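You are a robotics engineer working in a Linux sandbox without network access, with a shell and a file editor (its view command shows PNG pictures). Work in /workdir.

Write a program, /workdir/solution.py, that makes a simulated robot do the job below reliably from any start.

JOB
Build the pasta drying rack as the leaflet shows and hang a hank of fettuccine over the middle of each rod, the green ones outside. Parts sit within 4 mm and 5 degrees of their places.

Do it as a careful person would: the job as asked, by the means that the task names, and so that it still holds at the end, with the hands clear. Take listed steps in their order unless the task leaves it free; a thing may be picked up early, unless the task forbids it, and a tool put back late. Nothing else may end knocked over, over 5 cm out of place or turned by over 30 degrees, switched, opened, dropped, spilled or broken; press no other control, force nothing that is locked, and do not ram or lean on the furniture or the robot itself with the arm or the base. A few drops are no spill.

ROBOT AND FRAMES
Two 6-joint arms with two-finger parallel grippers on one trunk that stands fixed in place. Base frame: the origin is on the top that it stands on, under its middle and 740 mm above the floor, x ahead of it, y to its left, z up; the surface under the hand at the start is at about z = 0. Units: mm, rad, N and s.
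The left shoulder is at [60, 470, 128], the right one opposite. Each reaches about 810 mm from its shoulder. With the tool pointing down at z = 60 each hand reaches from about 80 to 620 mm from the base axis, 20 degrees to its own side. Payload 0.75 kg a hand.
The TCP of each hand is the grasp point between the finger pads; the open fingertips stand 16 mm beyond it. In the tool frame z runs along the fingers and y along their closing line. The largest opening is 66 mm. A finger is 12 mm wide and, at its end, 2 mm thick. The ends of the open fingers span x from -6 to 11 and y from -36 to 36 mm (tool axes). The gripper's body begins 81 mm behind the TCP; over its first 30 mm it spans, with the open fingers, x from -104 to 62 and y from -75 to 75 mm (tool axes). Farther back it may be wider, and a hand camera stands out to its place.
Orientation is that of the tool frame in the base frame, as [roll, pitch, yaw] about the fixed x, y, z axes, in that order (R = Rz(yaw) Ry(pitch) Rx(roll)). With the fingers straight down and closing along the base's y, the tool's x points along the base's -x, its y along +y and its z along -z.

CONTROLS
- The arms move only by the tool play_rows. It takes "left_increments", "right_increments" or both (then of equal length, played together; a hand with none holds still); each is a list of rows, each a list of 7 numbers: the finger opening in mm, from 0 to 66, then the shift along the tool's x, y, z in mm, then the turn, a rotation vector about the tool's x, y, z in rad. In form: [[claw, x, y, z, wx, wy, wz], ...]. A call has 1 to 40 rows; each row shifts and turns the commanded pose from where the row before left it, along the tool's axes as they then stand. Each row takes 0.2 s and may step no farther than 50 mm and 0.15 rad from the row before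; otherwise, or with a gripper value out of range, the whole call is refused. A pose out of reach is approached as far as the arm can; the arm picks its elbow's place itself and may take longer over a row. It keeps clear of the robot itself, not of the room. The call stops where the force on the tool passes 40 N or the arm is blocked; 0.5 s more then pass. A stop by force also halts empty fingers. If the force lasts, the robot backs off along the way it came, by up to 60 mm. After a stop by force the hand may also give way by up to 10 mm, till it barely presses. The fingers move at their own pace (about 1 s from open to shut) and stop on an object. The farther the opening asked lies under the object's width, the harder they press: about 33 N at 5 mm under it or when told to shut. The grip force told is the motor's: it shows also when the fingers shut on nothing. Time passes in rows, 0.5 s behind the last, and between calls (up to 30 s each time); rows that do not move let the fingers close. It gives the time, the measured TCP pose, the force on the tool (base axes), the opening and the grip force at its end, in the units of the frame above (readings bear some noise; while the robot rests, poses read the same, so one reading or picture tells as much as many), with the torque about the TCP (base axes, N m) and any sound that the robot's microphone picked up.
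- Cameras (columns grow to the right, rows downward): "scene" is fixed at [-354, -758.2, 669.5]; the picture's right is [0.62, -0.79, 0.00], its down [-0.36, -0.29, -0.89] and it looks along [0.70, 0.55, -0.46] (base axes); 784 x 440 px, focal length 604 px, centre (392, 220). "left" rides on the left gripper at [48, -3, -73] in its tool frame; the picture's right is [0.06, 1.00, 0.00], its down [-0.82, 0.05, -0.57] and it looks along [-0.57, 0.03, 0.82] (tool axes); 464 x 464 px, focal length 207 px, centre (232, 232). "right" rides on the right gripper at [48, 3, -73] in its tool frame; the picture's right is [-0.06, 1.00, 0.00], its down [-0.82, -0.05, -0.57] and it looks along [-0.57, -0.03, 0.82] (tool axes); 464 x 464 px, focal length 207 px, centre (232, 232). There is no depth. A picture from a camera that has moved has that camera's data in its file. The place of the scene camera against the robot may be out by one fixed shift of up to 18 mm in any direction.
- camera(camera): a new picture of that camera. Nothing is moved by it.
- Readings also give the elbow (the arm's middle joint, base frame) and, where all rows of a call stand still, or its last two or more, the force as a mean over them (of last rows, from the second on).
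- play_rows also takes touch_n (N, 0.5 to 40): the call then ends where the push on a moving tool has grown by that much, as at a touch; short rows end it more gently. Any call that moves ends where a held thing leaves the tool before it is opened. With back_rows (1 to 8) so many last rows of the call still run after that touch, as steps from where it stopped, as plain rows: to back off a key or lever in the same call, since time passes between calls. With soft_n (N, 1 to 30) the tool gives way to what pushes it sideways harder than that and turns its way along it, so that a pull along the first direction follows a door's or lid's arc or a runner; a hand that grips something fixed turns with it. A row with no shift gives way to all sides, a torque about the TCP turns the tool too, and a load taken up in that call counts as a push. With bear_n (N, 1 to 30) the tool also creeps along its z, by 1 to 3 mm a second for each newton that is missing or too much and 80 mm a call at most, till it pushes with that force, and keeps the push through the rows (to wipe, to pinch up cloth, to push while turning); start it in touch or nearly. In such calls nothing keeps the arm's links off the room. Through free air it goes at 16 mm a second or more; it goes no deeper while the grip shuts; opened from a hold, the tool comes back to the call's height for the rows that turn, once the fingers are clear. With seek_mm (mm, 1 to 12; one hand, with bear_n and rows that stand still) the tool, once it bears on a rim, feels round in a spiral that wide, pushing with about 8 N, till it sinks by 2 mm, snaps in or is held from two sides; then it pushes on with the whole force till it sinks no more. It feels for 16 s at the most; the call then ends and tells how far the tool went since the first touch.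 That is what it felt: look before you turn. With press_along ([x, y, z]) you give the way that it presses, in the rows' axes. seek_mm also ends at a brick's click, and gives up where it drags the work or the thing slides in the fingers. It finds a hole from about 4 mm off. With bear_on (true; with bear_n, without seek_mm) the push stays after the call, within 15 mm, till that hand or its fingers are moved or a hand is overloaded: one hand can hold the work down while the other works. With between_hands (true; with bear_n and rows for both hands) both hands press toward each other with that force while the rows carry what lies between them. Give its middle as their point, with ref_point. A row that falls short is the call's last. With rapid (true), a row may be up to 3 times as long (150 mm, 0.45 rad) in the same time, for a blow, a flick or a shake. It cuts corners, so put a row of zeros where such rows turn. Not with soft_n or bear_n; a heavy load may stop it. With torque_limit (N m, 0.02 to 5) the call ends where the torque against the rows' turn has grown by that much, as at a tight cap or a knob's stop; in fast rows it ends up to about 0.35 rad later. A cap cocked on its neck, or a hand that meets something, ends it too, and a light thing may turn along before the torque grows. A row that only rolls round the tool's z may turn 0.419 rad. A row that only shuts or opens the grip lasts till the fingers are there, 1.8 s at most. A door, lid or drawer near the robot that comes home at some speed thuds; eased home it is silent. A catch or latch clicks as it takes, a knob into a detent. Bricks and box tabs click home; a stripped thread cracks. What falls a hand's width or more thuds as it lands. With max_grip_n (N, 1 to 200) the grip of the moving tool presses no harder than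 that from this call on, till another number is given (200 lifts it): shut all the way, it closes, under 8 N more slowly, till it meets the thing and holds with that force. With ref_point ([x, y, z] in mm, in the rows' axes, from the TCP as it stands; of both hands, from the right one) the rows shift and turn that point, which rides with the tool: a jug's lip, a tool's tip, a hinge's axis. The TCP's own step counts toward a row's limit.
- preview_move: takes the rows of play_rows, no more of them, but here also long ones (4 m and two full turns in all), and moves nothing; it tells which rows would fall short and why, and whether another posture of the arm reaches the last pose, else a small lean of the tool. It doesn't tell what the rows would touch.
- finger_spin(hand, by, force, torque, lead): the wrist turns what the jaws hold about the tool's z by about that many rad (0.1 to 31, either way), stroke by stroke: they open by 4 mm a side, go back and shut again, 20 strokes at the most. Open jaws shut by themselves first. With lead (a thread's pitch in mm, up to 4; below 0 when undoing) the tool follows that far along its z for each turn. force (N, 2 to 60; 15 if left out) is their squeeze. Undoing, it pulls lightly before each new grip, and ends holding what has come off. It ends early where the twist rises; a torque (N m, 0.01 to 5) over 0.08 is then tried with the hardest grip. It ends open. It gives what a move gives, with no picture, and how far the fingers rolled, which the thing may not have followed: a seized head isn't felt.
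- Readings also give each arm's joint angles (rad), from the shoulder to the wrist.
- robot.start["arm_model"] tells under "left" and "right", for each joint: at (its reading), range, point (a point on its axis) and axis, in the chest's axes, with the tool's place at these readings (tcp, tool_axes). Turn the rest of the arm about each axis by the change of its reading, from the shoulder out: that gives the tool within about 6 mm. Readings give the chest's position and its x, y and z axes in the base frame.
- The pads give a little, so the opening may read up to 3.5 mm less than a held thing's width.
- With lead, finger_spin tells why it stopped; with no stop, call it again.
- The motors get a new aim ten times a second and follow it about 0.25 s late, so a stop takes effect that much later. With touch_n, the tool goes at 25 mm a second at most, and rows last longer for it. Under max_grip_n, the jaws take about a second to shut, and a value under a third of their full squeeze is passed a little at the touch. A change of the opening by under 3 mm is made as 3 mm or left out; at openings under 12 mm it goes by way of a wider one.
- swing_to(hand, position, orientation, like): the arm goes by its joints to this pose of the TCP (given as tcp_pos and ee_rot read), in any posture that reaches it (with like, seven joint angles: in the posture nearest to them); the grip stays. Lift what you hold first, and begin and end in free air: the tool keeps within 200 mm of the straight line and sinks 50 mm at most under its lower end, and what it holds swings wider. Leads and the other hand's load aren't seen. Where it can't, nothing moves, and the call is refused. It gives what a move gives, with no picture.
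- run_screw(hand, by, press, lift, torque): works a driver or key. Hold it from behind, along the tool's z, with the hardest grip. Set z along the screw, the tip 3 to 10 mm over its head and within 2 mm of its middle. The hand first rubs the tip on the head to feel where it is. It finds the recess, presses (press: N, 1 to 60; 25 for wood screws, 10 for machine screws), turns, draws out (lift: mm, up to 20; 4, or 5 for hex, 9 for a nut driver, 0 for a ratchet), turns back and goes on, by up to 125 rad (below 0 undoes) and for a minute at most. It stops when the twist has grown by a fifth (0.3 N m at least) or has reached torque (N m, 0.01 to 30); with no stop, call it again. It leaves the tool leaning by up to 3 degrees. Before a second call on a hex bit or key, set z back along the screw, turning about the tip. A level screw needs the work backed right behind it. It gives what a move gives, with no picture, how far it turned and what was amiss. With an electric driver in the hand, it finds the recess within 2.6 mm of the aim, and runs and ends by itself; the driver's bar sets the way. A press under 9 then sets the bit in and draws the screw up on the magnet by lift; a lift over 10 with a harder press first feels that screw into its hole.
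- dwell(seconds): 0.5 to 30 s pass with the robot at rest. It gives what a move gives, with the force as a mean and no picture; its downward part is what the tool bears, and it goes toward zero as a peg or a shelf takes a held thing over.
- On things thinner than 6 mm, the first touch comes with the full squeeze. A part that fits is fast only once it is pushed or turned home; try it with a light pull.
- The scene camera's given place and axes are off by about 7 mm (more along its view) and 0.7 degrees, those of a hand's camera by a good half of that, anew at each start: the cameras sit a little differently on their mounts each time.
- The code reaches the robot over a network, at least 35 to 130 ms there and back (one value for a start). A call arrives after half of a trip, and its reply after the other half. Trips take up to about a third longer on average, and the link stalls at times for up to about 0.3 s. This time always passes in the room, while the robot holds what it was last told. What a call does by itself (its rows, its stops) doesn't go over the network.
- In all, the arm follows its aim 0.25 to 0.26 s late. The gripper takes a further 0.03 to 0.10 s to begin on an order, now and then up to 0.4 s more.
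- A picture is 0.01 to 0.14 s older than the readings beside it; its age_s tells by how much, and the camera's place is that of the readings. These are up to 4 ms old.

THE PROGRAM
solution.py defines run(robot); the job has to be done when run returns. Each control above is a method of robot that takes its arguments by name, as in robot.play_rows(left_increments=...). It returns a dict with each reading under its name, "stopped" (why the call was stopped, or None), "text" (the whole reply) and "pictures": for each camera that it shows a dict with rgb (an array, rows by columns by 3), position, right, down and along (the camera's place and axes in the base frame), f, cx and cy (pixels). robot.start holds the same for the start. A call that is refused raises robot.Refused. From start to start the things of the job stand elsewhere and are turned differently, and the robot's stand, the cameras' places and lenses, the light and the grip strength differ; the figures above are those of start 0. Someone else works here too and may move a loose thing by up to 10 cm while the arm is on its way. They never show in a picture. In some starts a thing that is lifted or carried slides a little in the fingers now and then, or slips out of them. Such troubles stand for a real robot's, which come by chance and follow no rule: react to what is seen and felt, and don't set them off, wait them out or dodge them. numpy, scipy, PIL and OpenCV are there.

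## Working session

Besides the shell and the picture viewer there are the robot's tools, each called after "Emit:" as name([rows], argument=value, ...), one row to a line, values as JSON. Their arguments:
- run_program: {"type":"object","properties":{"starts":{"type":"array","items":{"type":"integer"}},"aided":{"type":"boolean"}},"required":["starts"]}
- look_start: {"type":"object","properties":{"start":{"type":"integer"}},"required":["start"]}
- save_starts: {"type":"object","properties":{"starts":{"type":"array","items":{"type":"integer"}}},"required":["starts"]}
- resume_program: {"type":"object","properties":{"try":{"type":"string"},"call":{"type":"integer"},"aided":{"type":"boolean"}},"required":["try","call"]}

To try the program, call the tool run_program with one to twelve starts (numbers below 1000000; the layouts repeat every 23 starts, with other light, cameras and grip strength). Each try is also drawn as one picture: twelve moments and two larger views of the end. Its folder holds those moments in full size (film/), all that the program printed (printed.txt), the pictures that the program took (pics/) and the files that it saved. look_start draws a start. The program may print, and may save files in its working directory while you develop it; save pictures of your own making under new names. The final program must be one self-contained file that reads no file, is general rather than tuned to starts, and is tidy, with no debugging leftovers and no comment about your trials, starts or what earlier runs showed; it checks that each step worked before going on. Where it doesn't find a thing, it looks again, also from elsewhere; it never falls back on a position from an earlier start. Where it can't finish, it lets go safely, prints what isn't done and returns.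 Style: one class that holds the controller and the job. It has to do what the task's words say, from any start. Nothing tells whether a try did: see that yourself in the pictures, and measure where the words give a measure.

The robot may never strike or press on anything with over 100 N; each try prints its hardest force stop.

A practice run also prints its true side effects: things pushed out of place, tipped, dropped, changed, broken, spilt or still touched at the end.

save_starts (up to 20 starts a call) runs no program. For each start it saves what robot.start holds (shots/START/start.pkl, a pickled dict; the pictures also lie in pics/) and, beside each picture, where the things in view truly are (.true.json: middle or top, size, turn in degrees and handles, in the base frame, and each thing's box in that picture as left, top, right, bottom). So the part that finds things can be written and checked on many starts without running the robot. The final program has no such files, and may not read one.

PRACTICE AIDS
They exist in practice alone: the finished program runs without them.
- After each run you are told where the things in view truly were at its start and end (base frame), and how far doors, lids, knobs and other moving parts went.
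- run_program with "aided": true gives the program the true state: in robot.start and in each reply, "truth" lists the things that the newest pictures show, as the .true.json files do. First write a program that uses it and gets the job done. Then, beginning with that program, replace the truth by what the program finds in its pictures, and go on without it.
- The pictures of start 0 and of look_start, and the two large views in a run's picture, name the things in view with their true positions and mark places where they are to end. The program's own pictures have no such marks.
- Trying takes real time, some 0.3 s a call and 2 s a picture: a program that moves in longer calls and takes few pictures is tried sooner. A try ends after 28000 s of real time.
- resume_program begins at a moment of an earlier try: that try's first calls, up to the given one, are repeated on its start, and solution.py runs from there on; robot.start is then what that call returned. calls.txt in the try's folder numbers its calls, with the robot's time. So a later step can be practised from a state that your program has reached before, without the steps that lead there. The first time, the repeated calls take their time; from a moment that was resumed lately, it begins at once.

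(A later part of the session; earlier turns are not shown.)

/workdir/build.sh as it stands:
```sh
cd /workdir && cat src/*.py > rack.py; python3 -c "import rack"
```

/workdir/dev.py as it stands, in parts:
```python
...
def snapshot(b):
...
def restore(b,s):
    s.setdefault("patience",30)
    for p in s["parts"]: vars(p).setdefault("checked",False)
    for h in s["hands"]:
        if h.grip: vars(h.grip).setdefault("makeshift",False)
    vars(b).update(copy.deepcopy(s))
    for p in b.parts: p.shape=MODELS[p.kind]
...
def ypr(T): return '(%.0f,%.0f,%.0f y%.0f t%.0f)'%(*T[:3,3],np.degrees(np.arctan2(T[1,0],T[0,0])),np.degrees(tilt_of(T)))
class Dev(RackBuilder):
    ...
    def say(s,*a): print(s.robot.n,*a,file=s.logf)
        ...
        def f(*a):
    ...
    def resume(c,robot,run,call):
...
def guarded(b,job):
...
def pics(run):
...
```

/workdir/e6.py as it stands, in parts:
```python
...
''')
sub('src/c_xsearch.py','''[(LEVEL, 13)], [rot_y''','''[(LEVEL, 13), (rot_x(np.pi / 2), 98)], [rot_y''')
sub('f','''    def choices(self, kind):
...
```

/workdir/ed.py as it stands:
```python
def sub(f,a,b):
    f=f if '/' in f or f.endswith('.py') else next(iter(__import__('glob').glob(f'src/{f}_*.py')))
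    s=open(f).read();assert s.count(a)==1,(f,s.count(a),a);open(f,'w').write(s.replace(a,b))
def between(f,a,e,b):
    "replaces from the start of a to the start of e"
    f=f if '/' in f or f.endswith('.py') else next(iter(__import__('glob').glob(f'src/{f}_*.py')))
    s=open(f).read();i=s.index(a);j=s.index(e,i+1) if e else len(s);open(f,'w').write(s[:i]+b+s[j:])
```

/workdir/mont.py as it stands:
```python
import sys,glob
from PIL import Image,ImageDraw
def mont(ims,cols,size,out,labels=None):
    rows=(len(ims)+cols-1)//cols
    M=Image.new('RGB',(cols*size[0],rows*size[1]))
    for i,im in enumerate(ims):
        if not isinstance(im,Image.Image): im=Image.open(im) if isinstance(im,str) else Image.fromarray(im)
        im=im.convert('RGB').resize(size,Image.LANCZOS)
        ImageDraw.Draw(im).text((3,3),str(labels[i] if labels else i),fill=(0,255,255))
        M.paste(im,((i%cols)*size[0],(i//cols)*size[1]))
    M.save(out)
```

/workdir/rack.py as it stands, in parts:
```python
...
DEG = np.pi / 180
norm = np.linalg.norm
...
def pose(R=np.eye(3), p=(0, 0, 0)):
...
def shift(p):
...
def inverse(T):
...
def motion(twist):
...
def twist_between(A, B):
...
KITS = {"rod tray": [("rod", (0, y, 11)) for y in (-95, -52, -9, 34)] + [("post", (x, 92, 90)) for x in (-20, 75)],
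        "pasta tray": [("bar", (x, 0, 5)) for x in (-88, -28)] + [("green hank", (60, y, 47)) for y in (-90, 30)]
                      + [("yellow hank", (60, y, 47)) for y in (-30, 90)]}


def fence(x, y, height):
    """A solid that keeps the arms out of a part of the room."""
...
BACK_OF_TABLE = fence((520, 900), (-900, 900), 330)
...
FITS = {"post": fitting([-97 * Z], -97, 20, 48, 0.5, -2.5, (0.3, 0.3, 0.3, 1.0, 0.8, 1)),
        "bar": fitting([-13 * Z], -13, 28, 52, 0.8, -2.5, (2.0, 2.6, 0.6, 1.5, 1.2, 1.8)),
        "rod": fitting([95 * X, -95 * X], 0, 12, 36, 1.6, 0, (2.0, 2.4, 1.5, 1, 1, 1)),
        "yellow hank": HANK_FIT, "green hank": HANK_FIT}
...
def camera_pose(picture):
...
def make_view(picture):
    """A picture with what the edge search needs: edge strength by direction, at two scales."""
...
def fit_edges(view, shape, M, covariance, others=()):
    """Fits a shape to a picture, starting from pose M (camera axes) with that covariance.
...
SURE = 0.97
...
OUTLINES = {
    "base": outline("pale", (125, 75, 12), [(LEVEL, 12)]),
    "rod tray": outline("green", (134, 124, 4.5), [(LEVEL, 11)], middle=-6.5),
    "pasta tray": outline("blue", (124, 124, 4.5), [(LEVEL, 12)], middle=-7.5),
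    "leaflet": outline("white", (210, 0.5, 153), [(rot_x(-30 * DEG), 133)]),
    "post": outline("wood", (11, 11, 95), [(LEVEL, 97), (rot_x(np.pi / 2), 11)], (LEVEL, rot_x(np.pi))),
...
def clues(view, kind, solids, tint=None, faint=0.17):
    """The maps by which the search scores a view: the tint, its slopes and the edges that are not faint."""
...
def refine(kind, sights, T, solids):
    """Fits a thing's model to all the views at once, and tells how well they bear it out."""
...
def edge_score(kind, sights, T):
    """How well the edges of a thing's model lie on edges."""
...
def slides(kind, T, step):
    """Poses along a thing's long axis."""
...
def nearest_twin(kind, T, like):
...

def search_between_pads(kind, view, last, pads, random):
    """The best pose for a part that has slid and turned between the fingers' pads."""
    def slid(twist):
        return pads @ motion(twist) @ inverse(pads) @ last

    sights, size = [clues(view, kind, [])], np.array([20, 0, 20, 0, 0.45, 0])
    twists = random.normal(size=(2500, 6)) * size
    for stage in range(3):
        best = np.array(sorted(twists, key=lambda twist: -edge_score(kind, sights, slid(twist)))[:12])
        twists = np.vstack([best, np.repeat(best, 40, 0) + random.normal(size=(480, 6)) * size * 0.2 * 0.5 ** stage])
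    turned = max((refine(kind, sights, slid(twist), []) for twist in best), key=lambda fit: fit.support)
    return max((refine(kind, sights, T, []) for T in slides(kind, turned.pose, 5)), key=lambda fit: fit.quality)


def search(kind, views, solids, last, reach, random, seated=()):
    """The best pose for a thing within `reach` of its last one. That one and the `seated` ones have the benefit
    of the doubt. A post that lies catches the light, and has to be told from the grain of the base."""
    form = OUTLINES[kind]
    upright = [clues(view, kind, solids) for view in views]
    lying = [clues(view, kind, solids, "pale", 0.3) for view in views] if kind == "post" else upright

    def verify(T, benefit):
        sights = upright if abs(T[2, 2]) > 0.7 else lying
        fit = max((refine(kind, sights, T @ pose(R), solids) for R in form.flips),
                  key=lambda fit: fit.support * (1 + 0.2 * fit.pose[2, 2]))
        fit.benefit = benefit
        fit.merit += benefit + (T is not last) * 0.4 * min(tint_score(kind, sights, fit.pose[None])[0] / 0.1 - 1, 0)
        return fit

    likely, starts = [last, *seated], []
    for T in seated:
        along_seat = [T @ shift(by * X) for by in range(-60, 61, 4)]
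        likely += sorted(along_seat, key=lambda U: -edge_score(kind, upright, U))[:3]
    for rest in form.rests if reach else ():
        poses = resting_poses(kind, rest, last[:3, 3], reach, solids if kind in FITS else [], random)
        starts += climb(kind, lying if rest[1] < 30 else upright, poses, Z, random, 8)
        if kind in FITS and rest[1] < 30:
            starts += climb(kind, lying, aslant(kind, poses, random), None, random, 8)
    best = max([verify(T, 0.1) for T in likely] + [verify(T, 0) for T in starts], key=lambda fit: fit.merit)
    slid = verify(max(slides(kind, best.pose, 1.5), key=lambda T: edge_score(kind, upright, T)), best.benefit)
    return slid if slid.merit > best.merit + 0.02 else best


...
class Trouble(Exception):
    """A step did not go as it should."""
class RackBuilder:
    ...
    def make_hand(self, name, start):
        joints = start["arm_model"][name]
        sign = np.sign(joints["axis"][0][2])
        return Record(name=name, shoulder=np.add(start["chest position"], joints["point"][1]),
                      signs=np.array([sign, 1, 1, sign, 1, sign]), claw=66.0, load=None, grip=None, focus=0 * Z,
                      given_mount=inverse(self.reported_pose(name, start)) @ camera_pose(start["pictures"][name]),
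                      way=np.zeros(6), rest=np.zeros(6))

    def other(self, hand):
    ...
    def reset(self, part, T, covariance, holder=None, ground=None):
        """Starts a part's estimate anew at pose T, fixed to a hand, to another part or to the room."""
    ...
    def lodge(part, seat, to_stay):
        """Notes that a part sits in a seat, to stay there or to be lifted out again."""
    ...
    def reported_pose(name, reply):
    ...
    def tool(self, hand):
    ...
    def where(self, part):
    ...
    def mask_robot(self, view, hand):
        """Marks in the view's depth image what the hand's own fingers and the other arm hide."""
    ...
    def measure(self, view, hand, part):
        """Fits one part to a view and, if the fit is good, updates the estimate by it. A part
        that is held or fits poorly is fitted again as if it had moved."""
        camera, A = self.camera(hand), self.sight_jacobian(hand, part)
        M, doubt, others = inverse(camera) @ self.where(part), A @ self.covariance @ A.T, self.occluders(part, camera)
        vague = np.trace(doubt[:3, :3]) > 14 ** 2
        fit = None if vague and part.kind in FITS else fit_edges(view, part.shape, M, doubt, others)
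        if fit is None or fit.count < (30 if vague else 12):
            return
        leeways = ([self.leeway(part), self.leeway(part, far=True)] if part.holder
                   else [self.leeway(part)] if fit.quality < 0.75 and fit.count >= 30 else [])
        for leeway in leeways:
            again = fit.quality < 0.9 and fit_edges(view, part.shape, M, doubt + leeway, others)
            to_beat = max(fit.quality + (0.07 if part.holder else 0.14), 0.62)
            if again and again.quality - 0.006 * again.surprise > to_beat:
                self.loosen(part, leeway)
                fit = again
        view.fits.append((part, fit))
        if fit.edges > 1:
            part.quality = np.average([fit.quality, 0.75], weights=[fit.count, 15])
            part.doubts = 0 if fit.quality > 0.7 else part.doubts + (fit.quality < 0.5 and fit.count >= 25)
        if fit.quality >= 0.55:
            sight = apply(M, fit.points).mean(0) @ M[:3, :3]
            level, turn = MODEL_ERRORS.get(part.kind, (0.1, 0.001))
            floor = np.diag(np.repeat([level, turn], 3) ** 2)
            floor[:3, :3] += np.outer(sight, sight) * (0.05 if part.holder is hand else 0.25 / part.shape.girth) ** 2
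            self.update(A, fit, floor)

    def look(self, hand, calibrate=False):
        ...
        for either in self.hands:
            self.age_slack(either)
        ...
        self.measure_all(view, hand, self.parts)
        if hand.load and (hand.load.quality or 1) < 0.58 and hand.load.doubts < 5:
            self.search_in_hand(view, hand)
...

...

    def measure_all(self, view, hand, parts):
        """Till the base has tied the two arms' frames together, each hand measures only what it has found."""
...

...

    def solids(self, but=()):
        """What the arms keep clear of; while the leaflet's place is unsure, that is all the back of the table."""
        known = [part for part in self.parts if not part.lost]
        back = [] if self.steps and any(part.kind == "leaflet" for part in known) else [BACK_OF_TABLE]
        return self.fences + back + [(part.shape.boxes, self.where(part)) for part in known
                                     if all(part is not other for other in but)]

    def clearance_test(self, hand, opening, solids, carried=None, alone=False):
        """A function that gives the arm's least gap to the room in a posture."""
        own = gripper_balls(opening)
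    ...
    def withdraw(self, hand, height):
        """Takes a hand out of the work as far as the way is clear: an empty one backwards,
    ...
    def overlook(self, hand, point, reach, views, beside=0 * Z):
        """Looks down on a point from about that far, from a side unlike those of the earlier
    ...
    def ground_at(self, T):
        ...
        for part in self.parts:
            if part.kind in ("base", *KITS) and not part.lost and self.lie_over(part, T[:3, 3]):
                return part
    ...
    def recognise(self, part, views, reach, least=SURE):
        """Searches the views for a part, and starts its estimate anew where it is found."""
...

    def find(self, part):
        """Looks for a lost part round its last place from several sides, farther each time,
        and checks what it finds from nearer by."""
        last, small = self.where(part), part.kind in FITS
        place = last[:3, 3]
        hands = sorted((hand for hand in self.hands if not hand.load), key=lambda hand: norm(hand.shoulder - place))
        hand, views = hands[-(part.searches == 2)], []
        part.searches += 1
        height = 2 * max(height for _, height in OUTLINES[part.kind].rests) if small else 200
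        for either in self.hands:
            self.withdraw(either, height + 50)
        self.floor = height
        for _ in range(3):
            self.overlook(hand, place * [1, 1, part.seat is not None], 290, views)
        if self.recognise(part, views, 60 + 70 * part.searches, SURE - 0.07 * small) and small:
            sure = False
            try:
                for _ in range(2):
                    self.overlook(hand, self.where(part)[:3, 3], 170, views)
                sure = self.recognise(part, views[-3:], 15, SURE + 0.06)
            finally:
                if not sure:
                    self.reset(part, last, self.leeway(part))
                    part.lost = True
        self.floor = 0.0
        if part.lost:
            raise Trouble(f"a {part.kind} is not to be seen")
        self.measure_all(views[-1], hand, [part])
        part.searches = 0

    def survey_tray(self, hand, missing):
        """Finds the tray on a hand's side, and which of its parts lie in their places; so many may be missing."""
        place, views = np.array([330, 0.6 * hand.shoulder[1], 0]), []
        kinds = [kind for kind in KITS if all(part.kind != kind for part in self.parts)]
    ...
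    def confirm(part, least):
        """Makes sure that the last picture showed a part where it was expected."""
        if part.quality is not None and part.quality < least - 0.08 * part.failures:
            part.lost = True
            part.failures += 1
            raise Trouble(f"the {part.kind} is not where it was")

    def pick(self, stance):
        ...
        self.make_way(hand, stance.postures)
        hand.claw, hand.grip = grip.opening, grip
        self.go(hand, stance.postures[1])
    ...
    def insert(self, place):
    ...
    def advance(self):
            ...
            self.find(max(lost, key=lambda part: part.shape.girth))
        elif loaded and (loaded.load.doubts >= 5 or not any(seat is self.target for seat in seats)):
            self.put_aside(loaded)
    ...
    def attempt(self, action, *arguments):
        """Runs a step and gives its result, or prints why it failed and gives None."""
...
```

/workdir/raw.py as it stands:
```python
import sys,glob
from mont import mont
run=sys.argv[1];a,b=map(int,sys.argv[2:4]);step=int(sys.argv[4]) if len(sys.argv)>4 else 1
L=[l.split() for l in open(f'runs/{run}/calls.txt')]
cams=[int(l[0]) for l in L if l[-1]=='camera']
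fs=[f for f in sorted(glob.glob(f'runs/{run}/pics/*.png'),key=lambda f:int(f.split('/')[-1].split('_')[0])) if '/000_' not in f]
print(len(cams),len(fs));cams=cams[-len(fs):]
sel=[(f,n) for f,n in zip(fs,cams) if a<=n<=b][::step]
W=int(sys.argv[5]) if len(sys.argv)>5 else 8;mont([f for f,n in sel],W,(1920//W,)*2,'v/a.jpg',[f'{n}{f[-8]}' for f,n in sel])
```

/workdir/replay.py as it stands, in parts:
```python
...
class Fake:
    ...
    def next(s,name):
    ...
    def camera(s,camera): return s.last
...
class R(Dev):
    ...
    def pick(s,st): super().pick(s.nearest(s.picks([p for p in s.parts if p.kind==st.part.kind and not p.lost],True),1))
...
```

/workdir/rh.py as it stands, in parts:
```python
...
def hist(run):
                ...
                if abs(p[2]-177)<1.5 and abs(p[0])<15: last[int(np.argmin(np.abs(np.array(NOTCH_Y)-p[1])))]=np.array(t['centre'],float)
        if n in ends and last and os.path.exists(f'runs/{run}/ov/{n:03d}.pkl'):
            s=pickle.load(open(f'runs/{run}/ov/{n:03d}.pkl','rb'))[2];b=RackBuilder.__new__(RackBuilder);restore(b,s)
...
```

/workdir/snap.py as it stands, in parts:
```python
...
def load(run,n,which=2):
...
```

```bash
cd /workdir && for r in 032_start138 034_start161 038_start243; do echo == $r; cat runs/$r/printed.txt | head -12; grep -n -B8 -A10 "shifted" runs/$r/log.txt | cut -c1-190 | head -44; done
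```

```text
== 032_start138
plan [('over', 'bar'), ('over', 'yellow hank')]
117 FAULT ('over', 'bar')
119 Trouble: the bar has left the right hand
123 find bar
297 FAULT ('over', 'yellow hank')
299 Trouble: the yellow hank has left the right hand
303 find yellow hank
310 Trouble: a yellow hank is not to be seen
312 find yellow hank
319 Trouble: a yellow hank is not to be seen
321 find yellow hank
328 Trouble: a yellow hank is not to be seen
438-550   at [ 2.2  4.7 78.4] miss [2.2 0.2 0.8] F [ -5. -12.  -7.]
439-551   at [ 2.   7.  57.1] miss [2.  1.2 3.3] F [ -4. -11.  -2.]
440-552   at [ 3.3 10.2 40.8] miss [ 3.3  6.2 10.9] F [-4. -8.  3.]
441-553   at [ 2.9  3.9 15.8] miss [ 2.9  3.7 10.3] F [ 0. -0.  8.]
442-554   look r ba84/26 pa100/23 ro94/17 ro45/25 ro55/22 ba38/13 po36/13 ye*59/82
443-555   look l ba77/40 ro74/32 ro77/31 ro39/36 ba88/82 po95/29 ye*63/30 ro71/27
444-556   at [ 2.4  2.4 14. ] miss [0.6 1.1 9. ] F [ 2.  5. 11.]
445-557   at [1.9 2.4 9.2] miss [1.9 2.4 7.7] F [ 5. 12. 10.]
446:558 TROUBLE the yellow hank has shifted in the fingers
447-561 SETDOWN r w22 l25 c0.4+0.0 at [ 323. -211.   55.] (323,-211,55 y108 t0)
448-562 TROUBLE the yellow hank has left the right hand
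449-566 FIND yellow hank (328,-210,100 y107 t1)
450-570   look r ba96/84 le96/86 pa81/54 ro82/54 ro82/18 ba77/102 ba92/54 po98/20 po82/20 gr78/32 ro79/77
451-570      truth egg fettuccine hank [365.0, -302.0, 59.0] -68.0 0
452-570      truth egg fettuccine hank [359.0, -289.0, 116.0] -68.0 0
453-572   look r ba98/69 pa86/55 ro74/38 ro72/29 ro79/22 ro80/56 ba83/53 ba90/25 po97/22
454-574   look r ba69/71 le100/17 pa90/45 ro97/22 ro53/16 ro97/17 ro77/43 ba71/22 ba74/29 po70/32 po50/33
455-574   recognise yellow hank 130 True 1.01/0.61 (362,-301,62 y-68 t0)
456-576   look r le100/41 pa100/89 gr81/35 ye58/34
== 034_start161
plan [('tumble', 'bar'), ('rack', 'rod'), ('tumble', 'green hank')]
119 FAULT ('tumble', 'bar')
121 Trouble: the bar has left the right hand
125 find bar
206 FAULT ('rack', 'rod')
  !! 207 play_rows None ['heard: thud']
208 Trouble: the rod has left the left hand
212 find rod
277 find rod
  !! 297 play_rows stopped in row 6 (left hand): the held thing left the tool; the commanded pose is now the measured one []
297 Trouble: the left arm was stopped: stopped in row 6 (left hand): the held thing left the tool; the commanded pose is now the measured one
301 find rod
379-470 PICK green hank r w22 l1 c0.4+0.0 at [ 347. -437.   59.] t 867.6 cpu 228
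380-472   look r le100/19 pa93/61 gr94/59 gr90/42
381-474   look r le100/12 pa99/46 gr93/42 gr88/48
382-478   look r le100/17 pa88/56 gr91/56 gr*82/57
383-478 held 20.8 [0.1 1.8 2.  2.9 0.3 0.4]
384-479 TUMBLE 67 (373,-402,76 y28 t70)
385-479 FAULT ('tumble', 'green hank')
386-481 INSERT r w22 l3 c1.1+0.4 at [ 338. -148.  144.] swing [18.  0.]
387:483 TROUBLE the green hank has shifted in the fingers
388-486 SETDOWN r w22 l78 c0.4+0.0 at [ 483. -423.   55.] (483,-423,55 y-103 t0)
389:488 TROUBLE the green hank has shifted in the fingers
390-491 SETDOWN r w22 l78 c0.4+0.0 at [ 485. -281.   55.] (485,-281,55 y-91 t0)
391:493 TROUBLE the green hank has shifted in the fingers
392-496 SETDOWN r w22 l78 c0.4+0.0 at [ 466. -505.   55.] (466,-505,55 y-128 t0)
393-498   look r ba74/26 le100/34 ro76/14 ba69/25 po89/52 gr*39/61
394-498      truth egg fettuccine hank [358.0, -103.0, 143.0] 164.0 1
395-498      truth drying rod [340.0, -149.0, 189.0] -16.0 47
396-498      truth spinach fettuccine hank [510.0, -468.0, 172.0] -136.0 116
397-498      truth basket [420.0, -855.0, 20.0] -90.0 0
398-499   at [ 225.5 -307.1  -76.8] miss [ 1.5 -0.8 -0.1] F [-0.  1.  3.]
399-500   at [ 227.2 -306.5  -84.9] miss [ 0.3  0.5 -0.2] F [ 2. -2.  2.]
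400-501   at [ 227.1 -306.3  -89.9] miss [0.1 0.3 0.8] F [ 1. -1.  2.]
401-504   look r le80/47 ro76/27 ro89/12 ba90/17 po71/47 gr31/85
== 038_start243
mode 0
35 find yellow hank
54 Trouble: the post has shifted in the fingers
306 redo
346 setdown yellow hank
The rack is built and the pasta hangs on it.
JUDGE ro1/0/0 ro2/0/0 ro2/0/0 ro1/0/0 ye1/0/0 ye1/0/0 ba0/0/0 ba0/0/0 po1/0/0 po0/0/0 gr1/0/0 gr2/0/0
38-42   recognise yellow hank 130 True 1.30/0.90 (496,-395,42 y-90 t63)
39-44   look r le100/20 pa98/56 ba93/151 ba84/161 ye94/50
40-46   look r le100/25 pa99/54 ba84/64 ba89/63 ye75/51
41-46   recognise yellow hank 15 True 1.36/0.86 (496,-396,44 y-90 t63)
42-46 found (496,-396,43 y-91 t62)
43-46 PICK post l w22 l61 c0.1+0.0 at [424. 185. 101.] t 155.6 cpu 74
44-48   look l ro88/34 po84/78 po96/102
45-50   look l ro93/30 po86/82 po98/121
46:54 TROUBLE the post has shifted in the fingers
47-57 STAGE-IN-SEAT l w22 l45 c0.2+0.0 at [278.  -8. 101.] swing [0. 0.]
48-59   look l ba100/37 pa99/29 ba91/44 ba95/42 po*94/94
49-61   look r ba97/55 ro91/31 ro61/37 ro81/36 ro56/40 ro62/42 po*88/98
50-62   at [-192.1    0.9   32. ] miss [ 0.3 -1.5  0.2] F [-6.  8. -2.]
51-63   look l ba95/37 pa98/22 ba93/24 po*89/94
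52-64   look r ba98/50 ro90/32 ro70/37 ro72/40 ro60/40 ro76/42 po*89/110
53-65   at [-193.8    2.3   27.9] miss [-1.3 -0.1  0.8] F [ 0. -0.  3.]
54-66   at [-193.2    3.8   26.3] miss [-0.7  1.3  0.1] F [ 1. -1.  3.]
55-67   at [-191.3    1.9   25.7] miss [ 1.1 -0.5  0.8] F [ 1. -1.  3.]
56-68   at [-192.4    0.4   18.7] miss [-0.1 -2.   1.9] F [ 1. -1.  6.]
```

```bash
cd /workdir && python3 raw.py 040_start317 326 372 1 6
```

```text
248 248
```

View /workdir/v/a.jpg

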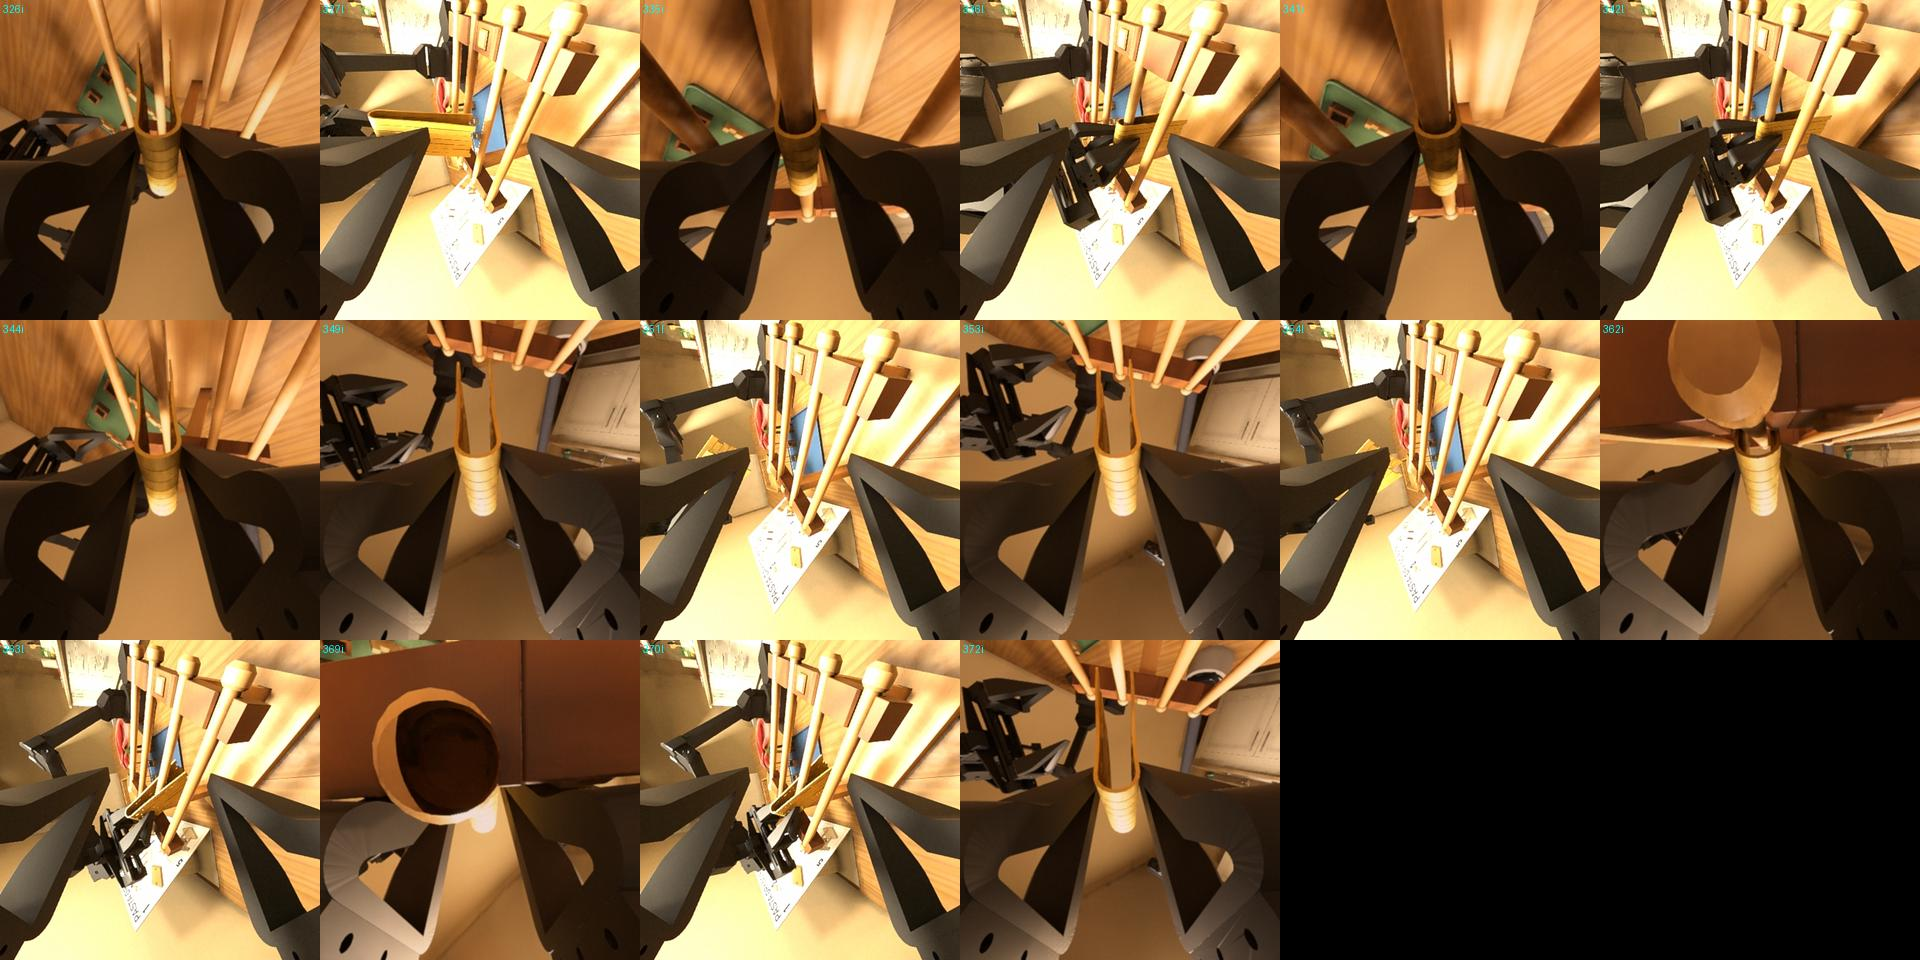

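```bash
cd /workdir && cp -r src src_039 && ls runs | tail -60 | tr '\n' ' '; ls runs/*/dev.pkl | awk -F/ '{print $2}' | tail -50 | tr '\n' ' '; cat ih.py; df -h . | tail -1
```

```text
035_start201 035_start202 035_start203 035_start204 035_start205 035_start206 035_start207 035_start208 035_start209 035_start210 035_start211 036_start212 036_start213 036_start214 036_start215 036_start216 036_start217 036_start218 036_start219 036_start220 036_start221 036_start222 036_start223 037_start216 037_start234 037_start236 037_start239 037_start241 037_start243 038_start233 038_start234 038_start236 038_start243 038_start257 038_start259 039_start300 039_start301 039_start302 039_start303 039_start304 039_start305 039_start306 039_start307 039_start308 039_start309 039_start310 039_start311 040_start312 040_start313 040_start314 040_start315 040_start316 040_start317 040_start318 040_start319 040_start320 040_start321 040_start322 040_start328 R040_start317 032_start131 032_start132 032_start133 032_start134 032_start135 032_start136 032_start138 032_start144 033_start145 033_start146 033_start147 033_start148 033_start149 033_start150 033_start151 033_start152 033_start153 033_start154 033_start155 033_start156 034_start157 034_start158 034_start159 034_start160 034_start161 034_start162 035_start200 035_start201 035_start202 035_start203 035_start204 035_start205 035_start206 035_start207 035_start208 035_start209 035_start210 035_start211 037_start216 037_start234 037_start236 037_start239 037_start241 037_start243 038_start233 038_start234 038_start236 038_start243 038_start257 038_start259 "in-hand jumps in the logged runs"
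from dev import *
import glob
for d in sorted(glob.glob('runs/0[23]*_start*/ov')):
    run=d[5:-3]
    if int(run[:3])<28: continue
    L=open(f'runs/{run}/log.txt').read().split('\n');out=[];prev=None
    if any('FAULT' in l for l in L): continue
    for f in sorted(glob.glob(d+'/*.pkl')):
        n=int(f[-7:-4]);l=next((l for l in L if l.startswith(f'{n}   look')),'')
        if '*' not in l: prev=None;continue
        name,a,b=pickle.load(open(f,'rb'))
        for ha,hb in zip(a['hands'],b['hands']):
            if hb.load:
                g=hb.grip.tool;P=shift(-8*Z)
                A=prev[1] if prev and prev[0]==hb.load.slot[0] else ha.load.pose
                t=twist_between(np.eye(4),P@hb.load.pose@inverse(A)@inverse(P))*[1,1,1,57,57,57]
                T=twist_between(np.eye(4),P@hb.load.pose@g@inverse(P))*[1,1,1,57,57,57]
                if norm(t[:3])>4 or norm(t[3:])>5:
                    s='S' if any(f'{m} TROUBLE' in x and 'shifted' in x for x in L for m in range(n-8,n+1)) else ''
                    out.append(f"{n}{name[0]}{'=' if name==hb.name else '/'}{hb.load.kind[:2]}{s}[{T[0]:.0f},{T[2]:.0f},{T[4]:.0f}°]")
                prev=(hb.load.slot[0],hb.load.pose)
    if out: print(run[:3]+':'+run[9:],*out)
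/dev/vda        252G   20G   62G  24% /
```

```bash
cd /workdir && cat > hb.py <<'EOF'
"benchmark of the in-hand search: collects candidates"
from dev import *
import glob
rng=np.random.default_rng(int(sys.argv[1]));out=[]
runs=[d[5:-8] for d in sorted(glob.glob('runs/03[578]*/dev.pkl'))]
t0=time.time()
while time.time()-t0<400:
    run=runs[rng.integers(len(runs))];L=[l.split() for l in open(f'runs/{run}/log.txt') if ' look ' in l and '*' in l]
    P,_,_=pics(run)
    for w in [L[i] for i in rng.choice(len(L),3)]:
        n=int(w[0]);name,_,s=pickle.load(open(f'runs/{run}/ov/{n:03d}.pkl','rb'));b=Dev.__new__(Dev);restore(b,s)
        h=b.hands[name=='right'];H=next(x for x in b.hands if x.load);p=H.load
        if (p.quality or 0)<.7: continue
        v=make_view(P[n]);v.eye=Record(pose=b.camera(h));b.mask_robot(v,h);pads=b.tool(H)@shift(8*Z);T=b.where(p)
        solids=[(o.shape.boxes,b.where(o)) for o in b.parts if o is not p and not o.lost]
        S=[clues(v,p.kind,[])]
        for big in (0,1):
            tw=rng.normal(size=6)*np.array([5,0,5,0,5*DEG,0])*(1+3*big);g=pads@motion(tw)@inverse(pads)@T
            slid=lambda t:pads@motion(t)@inverse(pads)@g
            size=np.array([20,0,20,0,.45,0]);tws=rng.normal(size=(2500,6))*size
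            for stage in range(3):
                best=np.array(sorted(tws,key=lambda t:-edge_score(p.kind,S,slid(t)))[:12]);tws=np.vstack([best,np.repeat(best,40,0)+rng.normal(size=(480,6))*size*.2*.5**stage])
            F=[refine(p.kind,S,slid(t),solids) for t in best];turned=max(F,key=lambda f:f.support)
            G=[refine(p.kind,S,U,solids) for U in slides(p.kind,turned.pose,5)]
            near=rng.normal(size=(300,6))*size/4;near=sorted(near,key=lambda t:-edge_score(p.kind,S,slid(t)))[:3]
            N=[refine(p.kind,S,slid(t),solids) for t in [np.zeros(6),*near]]
            def rel(A,U): return twist_between(np.eye(4),inverse(pads)@U@inverse(A)@pads)
            def rec(f): return (f.quality,f.support,rel(g,f.pose),rel(T,f.pose))
            out.append(dict(run=run,n=n,kind=p.kind,own=h is H,big=big,tw=tw,F=[rec(f) for f in F],G=[rec(f) for f in G],N=[rec(f) for f in N]))
pickle.dump(out,open(f'hb{sys.argv[1]}.pkl','wb'));print(len(out))
EOF
export OMP_NUM_THREADS=1 OPENBLAS_NUM_THREADS=1; python3 hb.py 0 & python3 hb.py 1; wait
```

```text
88
88
```

```bash
cd /workdir && cat > hb2.py <<'EOF'
import pickle,numpy as np
from numpy.linalg import norm
D=sum((pickle.load(open(f'hb{i}.pkl','rb')) for i in (0,1)),[])
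def err(d,r):
    e=r[3];a=e[3:].copy()
    return norm(e[:3]),np.degrees(abs(a[1]))
def ev(name,pick):
    o=[]
    for own in (1,0):
      for big in (0,1):
        g=b=rj=0;B=[]
        for d in D:
            if d['own']!=own or d['big']!=big: continue
            r=pick(d);m,a=err(d,r)
            if r[0]<=.68: rj+=1
            elif m<7 and a<8: g+=1
            else: b+=1;B.append('%s%.0f/%.0f'%(d['kind'][:2],m,a))
        o.append(f'own{own} big{big}: {g} ok {rj} rej {b} bad {B if big==0 else ""}')
    print(name,*o,sep='\n   ')
ev('old',lambda d:max(d['G'],key=lambda r:r[0]))
for ka,km in((0,0),(.002,.002),(.004,.003),(.006,.004)):
    ev(f'pen {ka} {km}',lambda d:max(d['G']+d['F']+d['N'],key=lambda r:r[0]-ka*np.degrees(abs(r[2][4]))-km*norm(r[2][:3])))
ev('pen G+gripped',lambda d:max(d['G']+d['N'][:1],key=lambda r:r[0]-.004*np.degrees(abs(r[2][4]))-.003*norm(r[2][:3])))
ev('pen G+N',lambda d:max(d['G']+d['N'],key=lambda r:r[0]-.004*np.degrees(abs(r[2][4]))-.003*norm(r[2][:3])))
EOF
python3 hb2.py
```

```text
old
   own1 big0: 39 ok 1 rej 22 bad ['ye8/5', 'ye41/7', 'gr19/8', 'ro12/3', 'ro45/6', 'ro19/4', 'ro15/2', 'ro16/2', 'ye39/2', 'gr34/68', 'ro32/0', 'ro9/1', 'ro31/3', 'ro14/1', 'ro23/3', 'ro14/1', 'gr7/3', 'ro41/7', 'ro9/1', 'ro15/2', 'ro10/0', 'ro23/1']
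   own1 big1: 37 ok 1 rej 24 bad 
   own0 big0: 20 ok 2 rej 4 bad ['ro14/2', 'ye9/2', 'po59/0', 'ro13/9']
   own0 big1: 19 ok 3 rej 4 bad 
pen 0 0
   own1 big0: 45 ok 0 rej 17 bad ['gr13/8', 'ro49/5', 'ro19/4', 'ro18/2', 'ro16/2', 'ro38/1', 'ro12/2', 'ro22/2', 'ro29/3', 'ro23/3', 'ro21/2', 'gr7/3', 'ro34/4', 'ro9/1', 'ro15/2', 'ro10/0', 'ro32/1']
   own1 big1: 41 ok 1 rej 20 bad 
   own0 big0: 22 ok 0 rej 4 bad ['ro8/2', 'ye9/2', 'po59/0', 'ro13/9']
   own0 big1: 20 ok 2 rej 4 bad 
pen 0.002 0.002
   own1 big0: 55 ok 0 rej 7 bad ['ro12/2', 'ro12/2', 'gr7/3', 'ro9/1', 'ro9/1', 'ro10/0', 'ro23/1']
   own1 big1: 45 ok 1 rej 16 bad 
   own0 big0: 23 ok 0 rej 3 bad ['ye9/2', 'po8/0', 'ro12/5']
   own0 big1: 20 ok 2 rej 4 bad 
pen 0.004 0.003
   own1 big0: 56 ok 0 rej 6 bad ['ro12/2', 'ro12/2', 'gr7/3', 'ro9/1', 'ro10/0', 'ro16/1']
   own1 big1: 44 ok 3 rej 15 bad 
   own0 big0: 23 ok 0 rej 3 bad ['ye9/2', 'po8/0', 'ro12/5']
   own0 big1: 19 ok 2 rej 5 bad 
pen 0.006 0.004
   own1 big0: 56 ok 0 rej 6 bad ['ro9/1', 'ro12/2', 'gr7/3', 'ro9/1', 'ro10/0', 'ro16/1']
   own1 big1: 43 ok 6 rej 13 bad 
   own0 big0: 23 ok 0 rej 3 bad ['ye9/2', 'po8/0', 'ro12/5']
   own0 big1: 19 ok 2 rej 5 bad 
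pen G+gripped
   own1 big0: 52 ok 1 rej 9 bad ['gr8/8', 'ro7/1', 'ro32/0', 'ro9/1', 'ro12/2', 'gr7/3', 'ro9/1', 'ro10/0', 'ro16/1']
   own1 big1: 41 ok 3 rej 18 bad 
   own0 big0: 22 ok 1 rej 3 bad ['ye9/2', 'po8/0', 'ro12/5']
   own0 big1: 19 ok 4 rej 3 bad 
pen G+N
   own1 big0: 56 ok 0 rej 6 bad ['ro12/2', 'ro12/2', 'gr7/3', 'ro9/1', 'ro10/0', 'ro16/1']
   own1 big1: 43 ok 3 rej 16 bad 
   own0 big0: 23 ok 0 rej 3 bad ['ye9/2', 'po8/0', 'ro12/5']
   own0 big1: 20 ok 3 rej 3 bad 
```

```bash
cd /workdir && cat > p.py <<'EOF'
from ed import *
between('src/c_xsearch.py','def search_between_pads','def search(kind','''def search_between_pads(kind, view, solids, gripped, pads, random):
    """The best pose for a part that has slid and turned between the fingers' pads; the less far, the likelier."""
    def slid(twist):
        return pads @ motion(twist) @ inverse(pads) @ gripped

    def best_of(twists, count):
        return np.array(sorted(twists, key=lambda twist: -edge_score(kind, sights, slid(twist)))[:count])

    def merit(fit):
        twist = twist_between(pads, fit.pose @ inverse(gripped) @ pads)
        return fit.quality - 0.003 * norm(twist[:3]) - 0.004 * abs(twist[4]) / DEG

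    sights, size = [clues(view, kind, [])], np.array([20, 0, 20, 0, 0.45, 0])
    near, far = best_of(random.normal(size=(300, 6)) * size / 4, 3), best_of(random.normal(size=(2500, 6)) * size, 12)
    for scale in (0.2, 0.1):
        far = best_of(np.vstack([far, np.repeat(far, 40, 0) + random.normal(size=(480, 6)) * size * scale]), 12)
    fits = [refine(kind, sights, slid(twist), solids) for twist in (np.zeros(6), *near, *far)]
    turned = max(fits, key=lambda fit: fit.support)
    return max(fits + [refine(kind, sights, T, solids) for T in slides(kind, turned.pose, 5)], key=merit)


''')
sub('d','''claw=66.0, load=None, grip=None, focus=0 * Z,
                      given_mount=inverse(self.reported_pose(name, start)) @ camera_pose(start["pictures"][name]),
                      way=np.zeros(6), rest=np.zeros(6))''','''claw=66.0, load=None, grip=None, shifts=0,
                      given_mount=inverse(self.reported_pose(name, start)) @ camera_pose(start["pictures"][name]),
                      focus=0 * Z, way=np.zeros(6), rest=np.zeros(6))''')
sub('d','''        leeways = ([self.leeway(part), self.leeway(part, far=True)] if part.holder
                   else [self.leeway(part)] if fit.quality < 0.75 and fit.count >= 30 else [])
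        for leeway in leeways:
            again = fit.quality < 0.9 and fit_edges(view, part.shape, M, doubt + leeway, others)
            to_beat = max(fit.quality + (0.07 if part.holder else 0.14), 0.62)
            if again and again.quality - 0.006 * again.surprise > to_beat:
''','''        leeways = [self.leeway(part)] if part.holder or (fit.quality < 0.75 and fit.count >= 30) else []
        if part.holder is hand or (part.holder and fit.count >= 45):
            leeways.append(self.leeway(part, far=True))
        margin = max(0.07, 0.5 / np.sqrt(fit.count)) if part.holder else 0.14
        for leeway in leeways:
            again = fit.quality < 0.9 and fit_edges(view, part.shape, M, doubt + leeway, others)
            if again and again.quality - 0.006 * again.surprise > max(fit.quality + margin, 0.62):
''')
between('d','        if hand.load and (hand.load.quality or 1) < 0.58','    def measure_all','''        for holder in self.hands:
            if holder.load and (holder.load.quality or 1) < 0.58 and holder.shifts < 5:
                self.search_in_hand(view, hand, holder)
        return view

    def search_in_hand(self, view, hand, holder):
        """Looks for a held part that has slid or turned far between the fingers; the step must then be planned anew."""
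        part, tool = holder.load, self.tool(holder)
        gripped = nearest_twin(part.kind, tool @ inverse(holder.grip.tool), self.where(part))
        solids = [(other.shape.boxes, self.where(other)) for other in self.parts if not (other is part or other.lost)]
        found = search_between_pads(part.kind, view, solids, gripped, tool @ shift(8 * Z), self.random)
        holder.shifts += 1
        if found.quality > 0.68:
            self.reset(part, found.pose, self.leeway(part), holder)
            self.measure(view, hand, part)
        raise Trouble(f"the {part.kind} is not seen as it was in the fingers")

''')
between('d','    def solids(self','    def clearance_test','''    def solids(self, but=()):
        """What the arms keep clear of. What is lost from sight may still stand where it stood;
        while the leaflet's place is unsure, that may be anywhere at the back of the table."""
        known = [part for part in self.parts if not part.lost or part.ground or part.kind in GROUNDS]
        back = [] if self.steps and any(part.kind == "leaflet" for part in known) else [BACK_OF_TABLE]
        return self.fences + back + [(part.shape.boxes, self.where(part)) for part in known
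                                     if all(part is not other for other in but)]

''')
sub('a','''for y in (-30, 90)]}

''','''for y in (-30, 90)]}
GROUNDS = ("base", *KITS)

''')
sub('e','part.kind in ("base", *KITS)','part.kind in GROUNDS')
between('e','    def find(self','    def survey_tray','''    def find(self, part):
        """Looks for a lost part round its last place from several sides, farther each time,
        and checks what it finds from nearer by."""
        last, ground, seat, small = self.where(part), part.ground, part.seat, part.kind in FITS
        place = last[:3, 3]
        hands = sorted((hand for hand in self.hands if not hand.load), key=lambda hand: norm(hand.shoulder - place))
        hand, views = hands[-(part.searches == 2)], []
        part.searches += 1
        height = 2 * max(height for _, height in OUTLINES[part.kind].rests) if small and not seat else 200
        for either in self.hands:
            self.withdraw(either, height + 50)
        self.floor = height
        for _ in range(3):
            self.overlook(hand, place * [1, 1, seat is not None], 290, views)
        if self.recognise(part, views, 60 + 70 * part.searches, SURE - 0.07 * small) and small:
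            sure = False
            try:
                for _ in range(2):
                    self.overlook(hand, self.where(part)[:3, 3], 170, views)
                sure = self.recognise(part, views[-3:], 15, SURE + 0.06)
            finally:
                if not sure:
                    self.reset(part, last, self.leeway(part), ground=ground)
                    part.lost = True
                    if seat:
                        self.lodge(part, seat, True)
        self.floor = 0.0
        if part.lost:
            raise Trouble(f"a {part.kind} is not to be seen")
        self.measure_all(views[-1], hand, [part])
        part.searches = 0

''')
sub('g','''        if part.quality is not None and part.quality < least - 0.08 * part.failures:
            part.lost = True
            part.failures += 1
''','''        if part.lost or (part.quality is not None and part.quality < least - 0.08 * part.failures):
            part.lost = True
            part.searches %= 4
            part.failures += 1
''')
sub('g','hand.claw, hand.grip = grip.opening, grip','hand.claw, hand.grip, hand.shifts = grip.opening, grip, 0')
sub('g','loaded.load.doubts >= 5','loaded.shifts >= 3')
sub('dev.py','''    for h in s["hands"]:
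''','''    for h in s["hands"]:
        vars(h).setdefault("shifts",0)
''')
EOF
python3 p.py && sh build.sh && awk 'length>120' rack.py; grep -n "INSERT\|INSPECT\|SURVEY" runs/038_start257/log.txt | cut -c1-80; cat runs/038_start257/printed.txt
```

```text
32:33 SURVEY ro(322,245,11 y-91 t0) ro(226,245,22 y-90 t0) ro(269,244,22 y-91 t0
48:52 INSERT l w22 l46 c0.1+0.0 at [ 223. -140.  101.] swing [0. 0.]
72:81 INSERT l w22 l46 c0.1+0.0 at [273.  42. 101.] swing [0. 0.]
92:106 INSPECT [-0.1  0.2 -0.5 -0.2  0.2  0.2] [-0.2 -0.1  0.   0.1 -0.2  0.2]
98:114 INSERT r w47 l30 c0.7+0.0 at [274.  42. 182.] swing [0. 0.]
119:140 INSERT r w47 l15 c0.5+0.0 at [ 225. -141.  183.] swing [0. 0.]
138:163 INSPECT [ 0.1 -0.2  0.1  0.   1.3  0.2] [-0.2 -0.1  0.1 -0.1 -0.1  0.1]
144:171 INSERT l w12 l33 c0.3+0.0 at [327. -70. 189.] swing [0. 0.]
164:197 INSERT l w12 l34f c0.4+0.0 at [171. -29. 189.] swing [0. 0.]
184:222 INSERT l w12 l14 c0.4+0.0 at [220. -40. 189.] swing [0. 0.]
204:247 INSERT l w12 l21f c0.3+0.0 at [278. -57. 189.] swing [0. 0.]
239:290 INSPECT [ 2.  -0.3 -0.5 -0.3  0.5 -0.2] [-1.  -0.2  0.7  0.   0.2  0.3] 
259:316 INSPECT [ 2.  -0.1 -0.4 -0.4 -0.1  0. ] [-0.5 -0.7  0.7 -0.1 -0.4  0. ] 
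279:342 INSPECT [-0.3 -0.2 -0.3  0.4  0.1  0.2] [ 0.2 -0.7  0.9 -0.1 -0.1 -0. ] 
299:368 INSPECT [-0.6 -0.2 -0.1  0.2  0.1  0. ] [ 0.2 -0.5  0.4 -0.1 -0.1  0.2] 
302:373 INSPECT [ 1.5  0.   0.1  0.3  0.3 -0.4] [ 0.5 -0.5  0.4 -0.1 -0.1  0.1] 
321:399 INSERT r w22 l14 c0.2+1.3 at [219. -41. 143.] swing [0. 0.]
349:431 INSERT r w22 l16 c0.1+0.6 at [278. -55. 143.] swing [0. 0.]
376:461 INSPECT [ 1.2 -0.   0.3 -0.  -0.1  0.1] [ 0.4 -0.6  0.5  0.2 -0.1 -0. ] 
382:469 INSERT r w22 l15 c0.7+0.8 at [326. -69. 143.] swing [0. 0.]
422:518 INSERT r w50 l50f c8.8+3.4 at [179. -31. 153.] swing [35. 10.]
447:548 INSPECT [-0.9 -0.4  0.8  0.9  0.1  0.1] [ 0.4 -0.4  0.9  0.1  0.3  0. ] 
mode 0
33 find yellow hank
269 adjust rod
295 adjust rod
321 adjust rod
347 adjust rod
383 setdown yellow hank
502 setdown green hank
The rack is built and the pasta hangs on it.
JUDGE ro0/0/0 ro0/1/0 ro2/0/0 ro2/1/0 ye2/1/0 ye2/1/0 ba1/0/0 ba1/0/0 po1/0/0 po1/0/0 gr2/0/0 gr2/1/0
```

```bash
cd /workdir && cat > p.py <<'EOF'
from ed import *
sub('e','''if small and not seat else 200
''','''if small else 200
        height = 200 if self.base.lost else height
''')
between('e','    def find(self','    def survey_tray','''    def find(self, part):
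        """Looks for a lost part round its last place from several sides, farther each time."""
        last, ground, seat, small = self.where(part), part.ground, part.seat, part.kind in FITS
        place = last[:3, 3]
        hands = sorted((hand for hand in self.hands if not hand.load), key=lambda hand: norm(hand.shoulder - place))
        hand, views = hands[-(part.searches == 2)], []
        part.searches += 1
        height = 2 * max(height for _, height in OUTLINES[part.kind].rests) if small and not self.base.lost else 200
        for either in self.hands:
            self.withdraw(either, height + 50)
        self.floor = height
        for _ in range(3):
            self.overlook(hand, place * [1, 1, seat is not None], 290, views)
        if self.recognise(part, views, 60 + 70 * part.searches, SURE - 0.07 * small) and small:
            self.check_find(hand, part, views, last, ground, seat)
        self.floor = 0.0
        if part.lost:
            raise Trouble(f"a {part.kind} is not to be seen")
        self.measure_all(views[-1], hand, [part])
        part.searches = 0

    def check_find(self, hand, part, views, last, ground, seat):
        """Looks from nearer by at what has been taken for a part. Till that bears it out,
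        the part may still be at its last pose, on its ground and in its seat."""
        fences, sure = self.fences, False
        try:
            self.fences = fences + ([(part.shape.boxes, last)] if ground else [])
            for _ in range(2):
                self.overlook(hand, self.where(part)[:3, 3], 170, views)
            sure = self.recognise(part, views[-3:], 15, SURE + 0.06)
        finally:
            self.fences = fences
            if not sure:
                self.reset(part, last, self.leeway(part), ground=ground)
                part.lost = True
                if seat:
                    self.lodge(part, seat, True)

''')
EOF
python3 p.py && sh build.sh && awk 'length>120' rack.py
cat > solution.py <<'EOF'
import sys;sys.path.insert(0,'/workdir')
from dev import *
def job(b):
    rng=np.random.default_rng(1)
    for k in range(4):
        true=b.base.pose.copy();snap=snapshot(b)
        b.base.pose=true@motion(np.r_[rng.normal(size=2)*(0,15,40,50)[k],0,0,0,rng.normal()*(0,5,12,15)[k]*DEG]);b.base.lost=True
        for p in b.parts:
            if p.seat: p.lost=True
        b.say('TRUE',ypr(true));b.attempt(b.find,b.base);print(k,b.base.lost,(twist_between(true,b.base.pose)*[1,1,1,57,57,57]).round(1))
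        b.floor=0;b.base.pose=true;b.base.searches=0
        for p in b.parts: p.lost=False;p.doubts=0
def run(robot): guarded(Dev.resume(robot,'038_start257',548),job)
EOF
```

```text
(no output)
```

Emit:
resume_program(try="038_start257", call=548)

```text
start 257: the program ran to its end; ended at 908 s after 24 calls; force stops 0; side effects: none; picture: runs/042_start257/film.png
truly, at the start (base frame, mm): drying rack base middle [253.0, -48.0, 12.0], turned 75.0 degrees; rack post middle [417.0, 265.0, 101.0], turned -90.0 degrees; notched arm middle [325.0, -247.0, 17.0], turned -90.0 degrees; rack post middle [417.0, 170.0, 101.0], turned -90.0 degrees; notched arm middle [325.0, -307.0, 17.0], turned -90.0 degrees; drying rod middle [230.0, 245.0, 22.0], turned -90.0 degrees; spinach fettuccine hank middle [235.0, -395.0, 59.0], turned -90.0 degrees; drying rod middle [273.0, 245.0, 22.0], turned -90.0 degrees; egg fettuccine hank middle [295.0, -395.0, 59.0], turned -90.0 degrees; drying rod middle [316.0, 245.0, 22.0], turned -90.0 degrees; egg fettuccine hank middle [495.0, -415.0, 38.0], turned 90.0 degrees; drying rod middle [359.0, 245.0, 22.0], turned -90.0 degrees; spinach fettuccine hank middle [355.0, -395.0, 59.0], turned -90.0 degrees; pasta tray middle [325.0, -335.0, 12.0], turned -90.0 degrees; rod tray middle [325.0, 245.0, 11.0], turned -90.0 degrees; leaflet middle [611.0, -333.0, 133.0], turned -88.0 degrees
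truly, at the end (base frame, mm): drying rack base middle [253.0, -48.0, 12.0], turned 76.0 degrees; rack post middle [229.0, -140.0, 101.0], turned -104.0 degrees; notched arm middle [229.0, -140.0, 182.0], turned 76.0 degrees; rack post middle [277.0, 44.0, 101.0], turned -104.0 degrees; notched arm middle [277.0, 44.0, 182.0], turned 76.0 degrees; drying rod middle [282.0, -55.0, 189.0], turned 76.0 degrees; spinach fettuccine hank middle [175.0, -27.0, 143.0], turned 76.0 degrees; drying rod middle [224.0, -41.0, 189.0], turned 75.0 degrees; egg fettuccine hank middle [281.0, -57.0, 143.0], turned 75.0 degrees; drying rod middle [175.0, -27.0, 189.0], turned 76.0 degrees; egg fettuccine hank middle [223.0, -42.0, 143.0], turned -105.0 degrees; drying rod middle [331.0, -69.0, 189.0], turned 75.0 degrees; spinach fettuccine hank middle [331.0, -69.0, 143.0], turned 75.0 degrees; rod tray middle [325.0, 245.0, 11.0], turned -90.0 degrees; pasta tray middle [325.0, -335.0, 12.0], turned -90.0 degrees
548 find base
554 Trouble: a base is not to be seen
0 True [-0. -0.  0. -0. -0. -0.]
554 find base
560 Trouble: a base is not to be seen
1 True [-19.5  13.6  -0.   -0.    0.    2.2]
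560 find base
566 Trouble: a base is not to be seen
2 True [-21.5  23.2  -0.    0.    0.    4.4]
566 find base
572 Trouble: a base is not to be seen
3 True [14.7  1.4 -0.  -0.   0.   8.2]
```

```bash
cd /workdir && cat runs/042_start257/log.txt; ls runs | tail -3; python3 raw.py 042_start257 548 572 1 6
```

```text
548 TRUE (249,-49,11 y-105 t0)
548 FIND base (249,-49,11 y-105 t0)
550   look r 
552   look r le86/16 pa100/24
554   look r 
554   recognise base 130 False 0.89/0.50 (248,-49,11 y-105 t0)
554 TROUBLE a base is not to be seen
554 TRUE (249,-49,11 y-105 t0)
554 FIND base (267,-34,11 y-102 t0)
556   look r 
558   look r ro70/45
560   look r le84/18 ro57/37 pa79/30
560   recognise base 130 False 0.76/0.49 (250,-48,16 y-103 t4)
560 TROUBLE a base is not to be seen
560 TRUE (249,-49,11 y-105 t0)
560 FIND base (277,-34,11 y-100 t0)
562   look r 
564   look r le79/19 ro54/38 pa60/30
566   look r ro71/44 pa100/14
566   recognise base 130 False 0.84/0.53 (249,-48,17 y76 t3)
566 TROUBLE a base is not to be seen
566 TRUE (249,-49,11 y-105 t0)
566 FIND base (247,-64,11 y-96 t0)
568   look r 
570   look r pa100/12
572   look r ro63/46 pa72/53
572   recognise base 130 False 0.89/0.59 (248,-47,11 y76 t1)
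572 TROUBLE a base is not to be seen
572 DONE t 907.8 cpu 17
040_start328
042_start257
R040_start317
229 13
```

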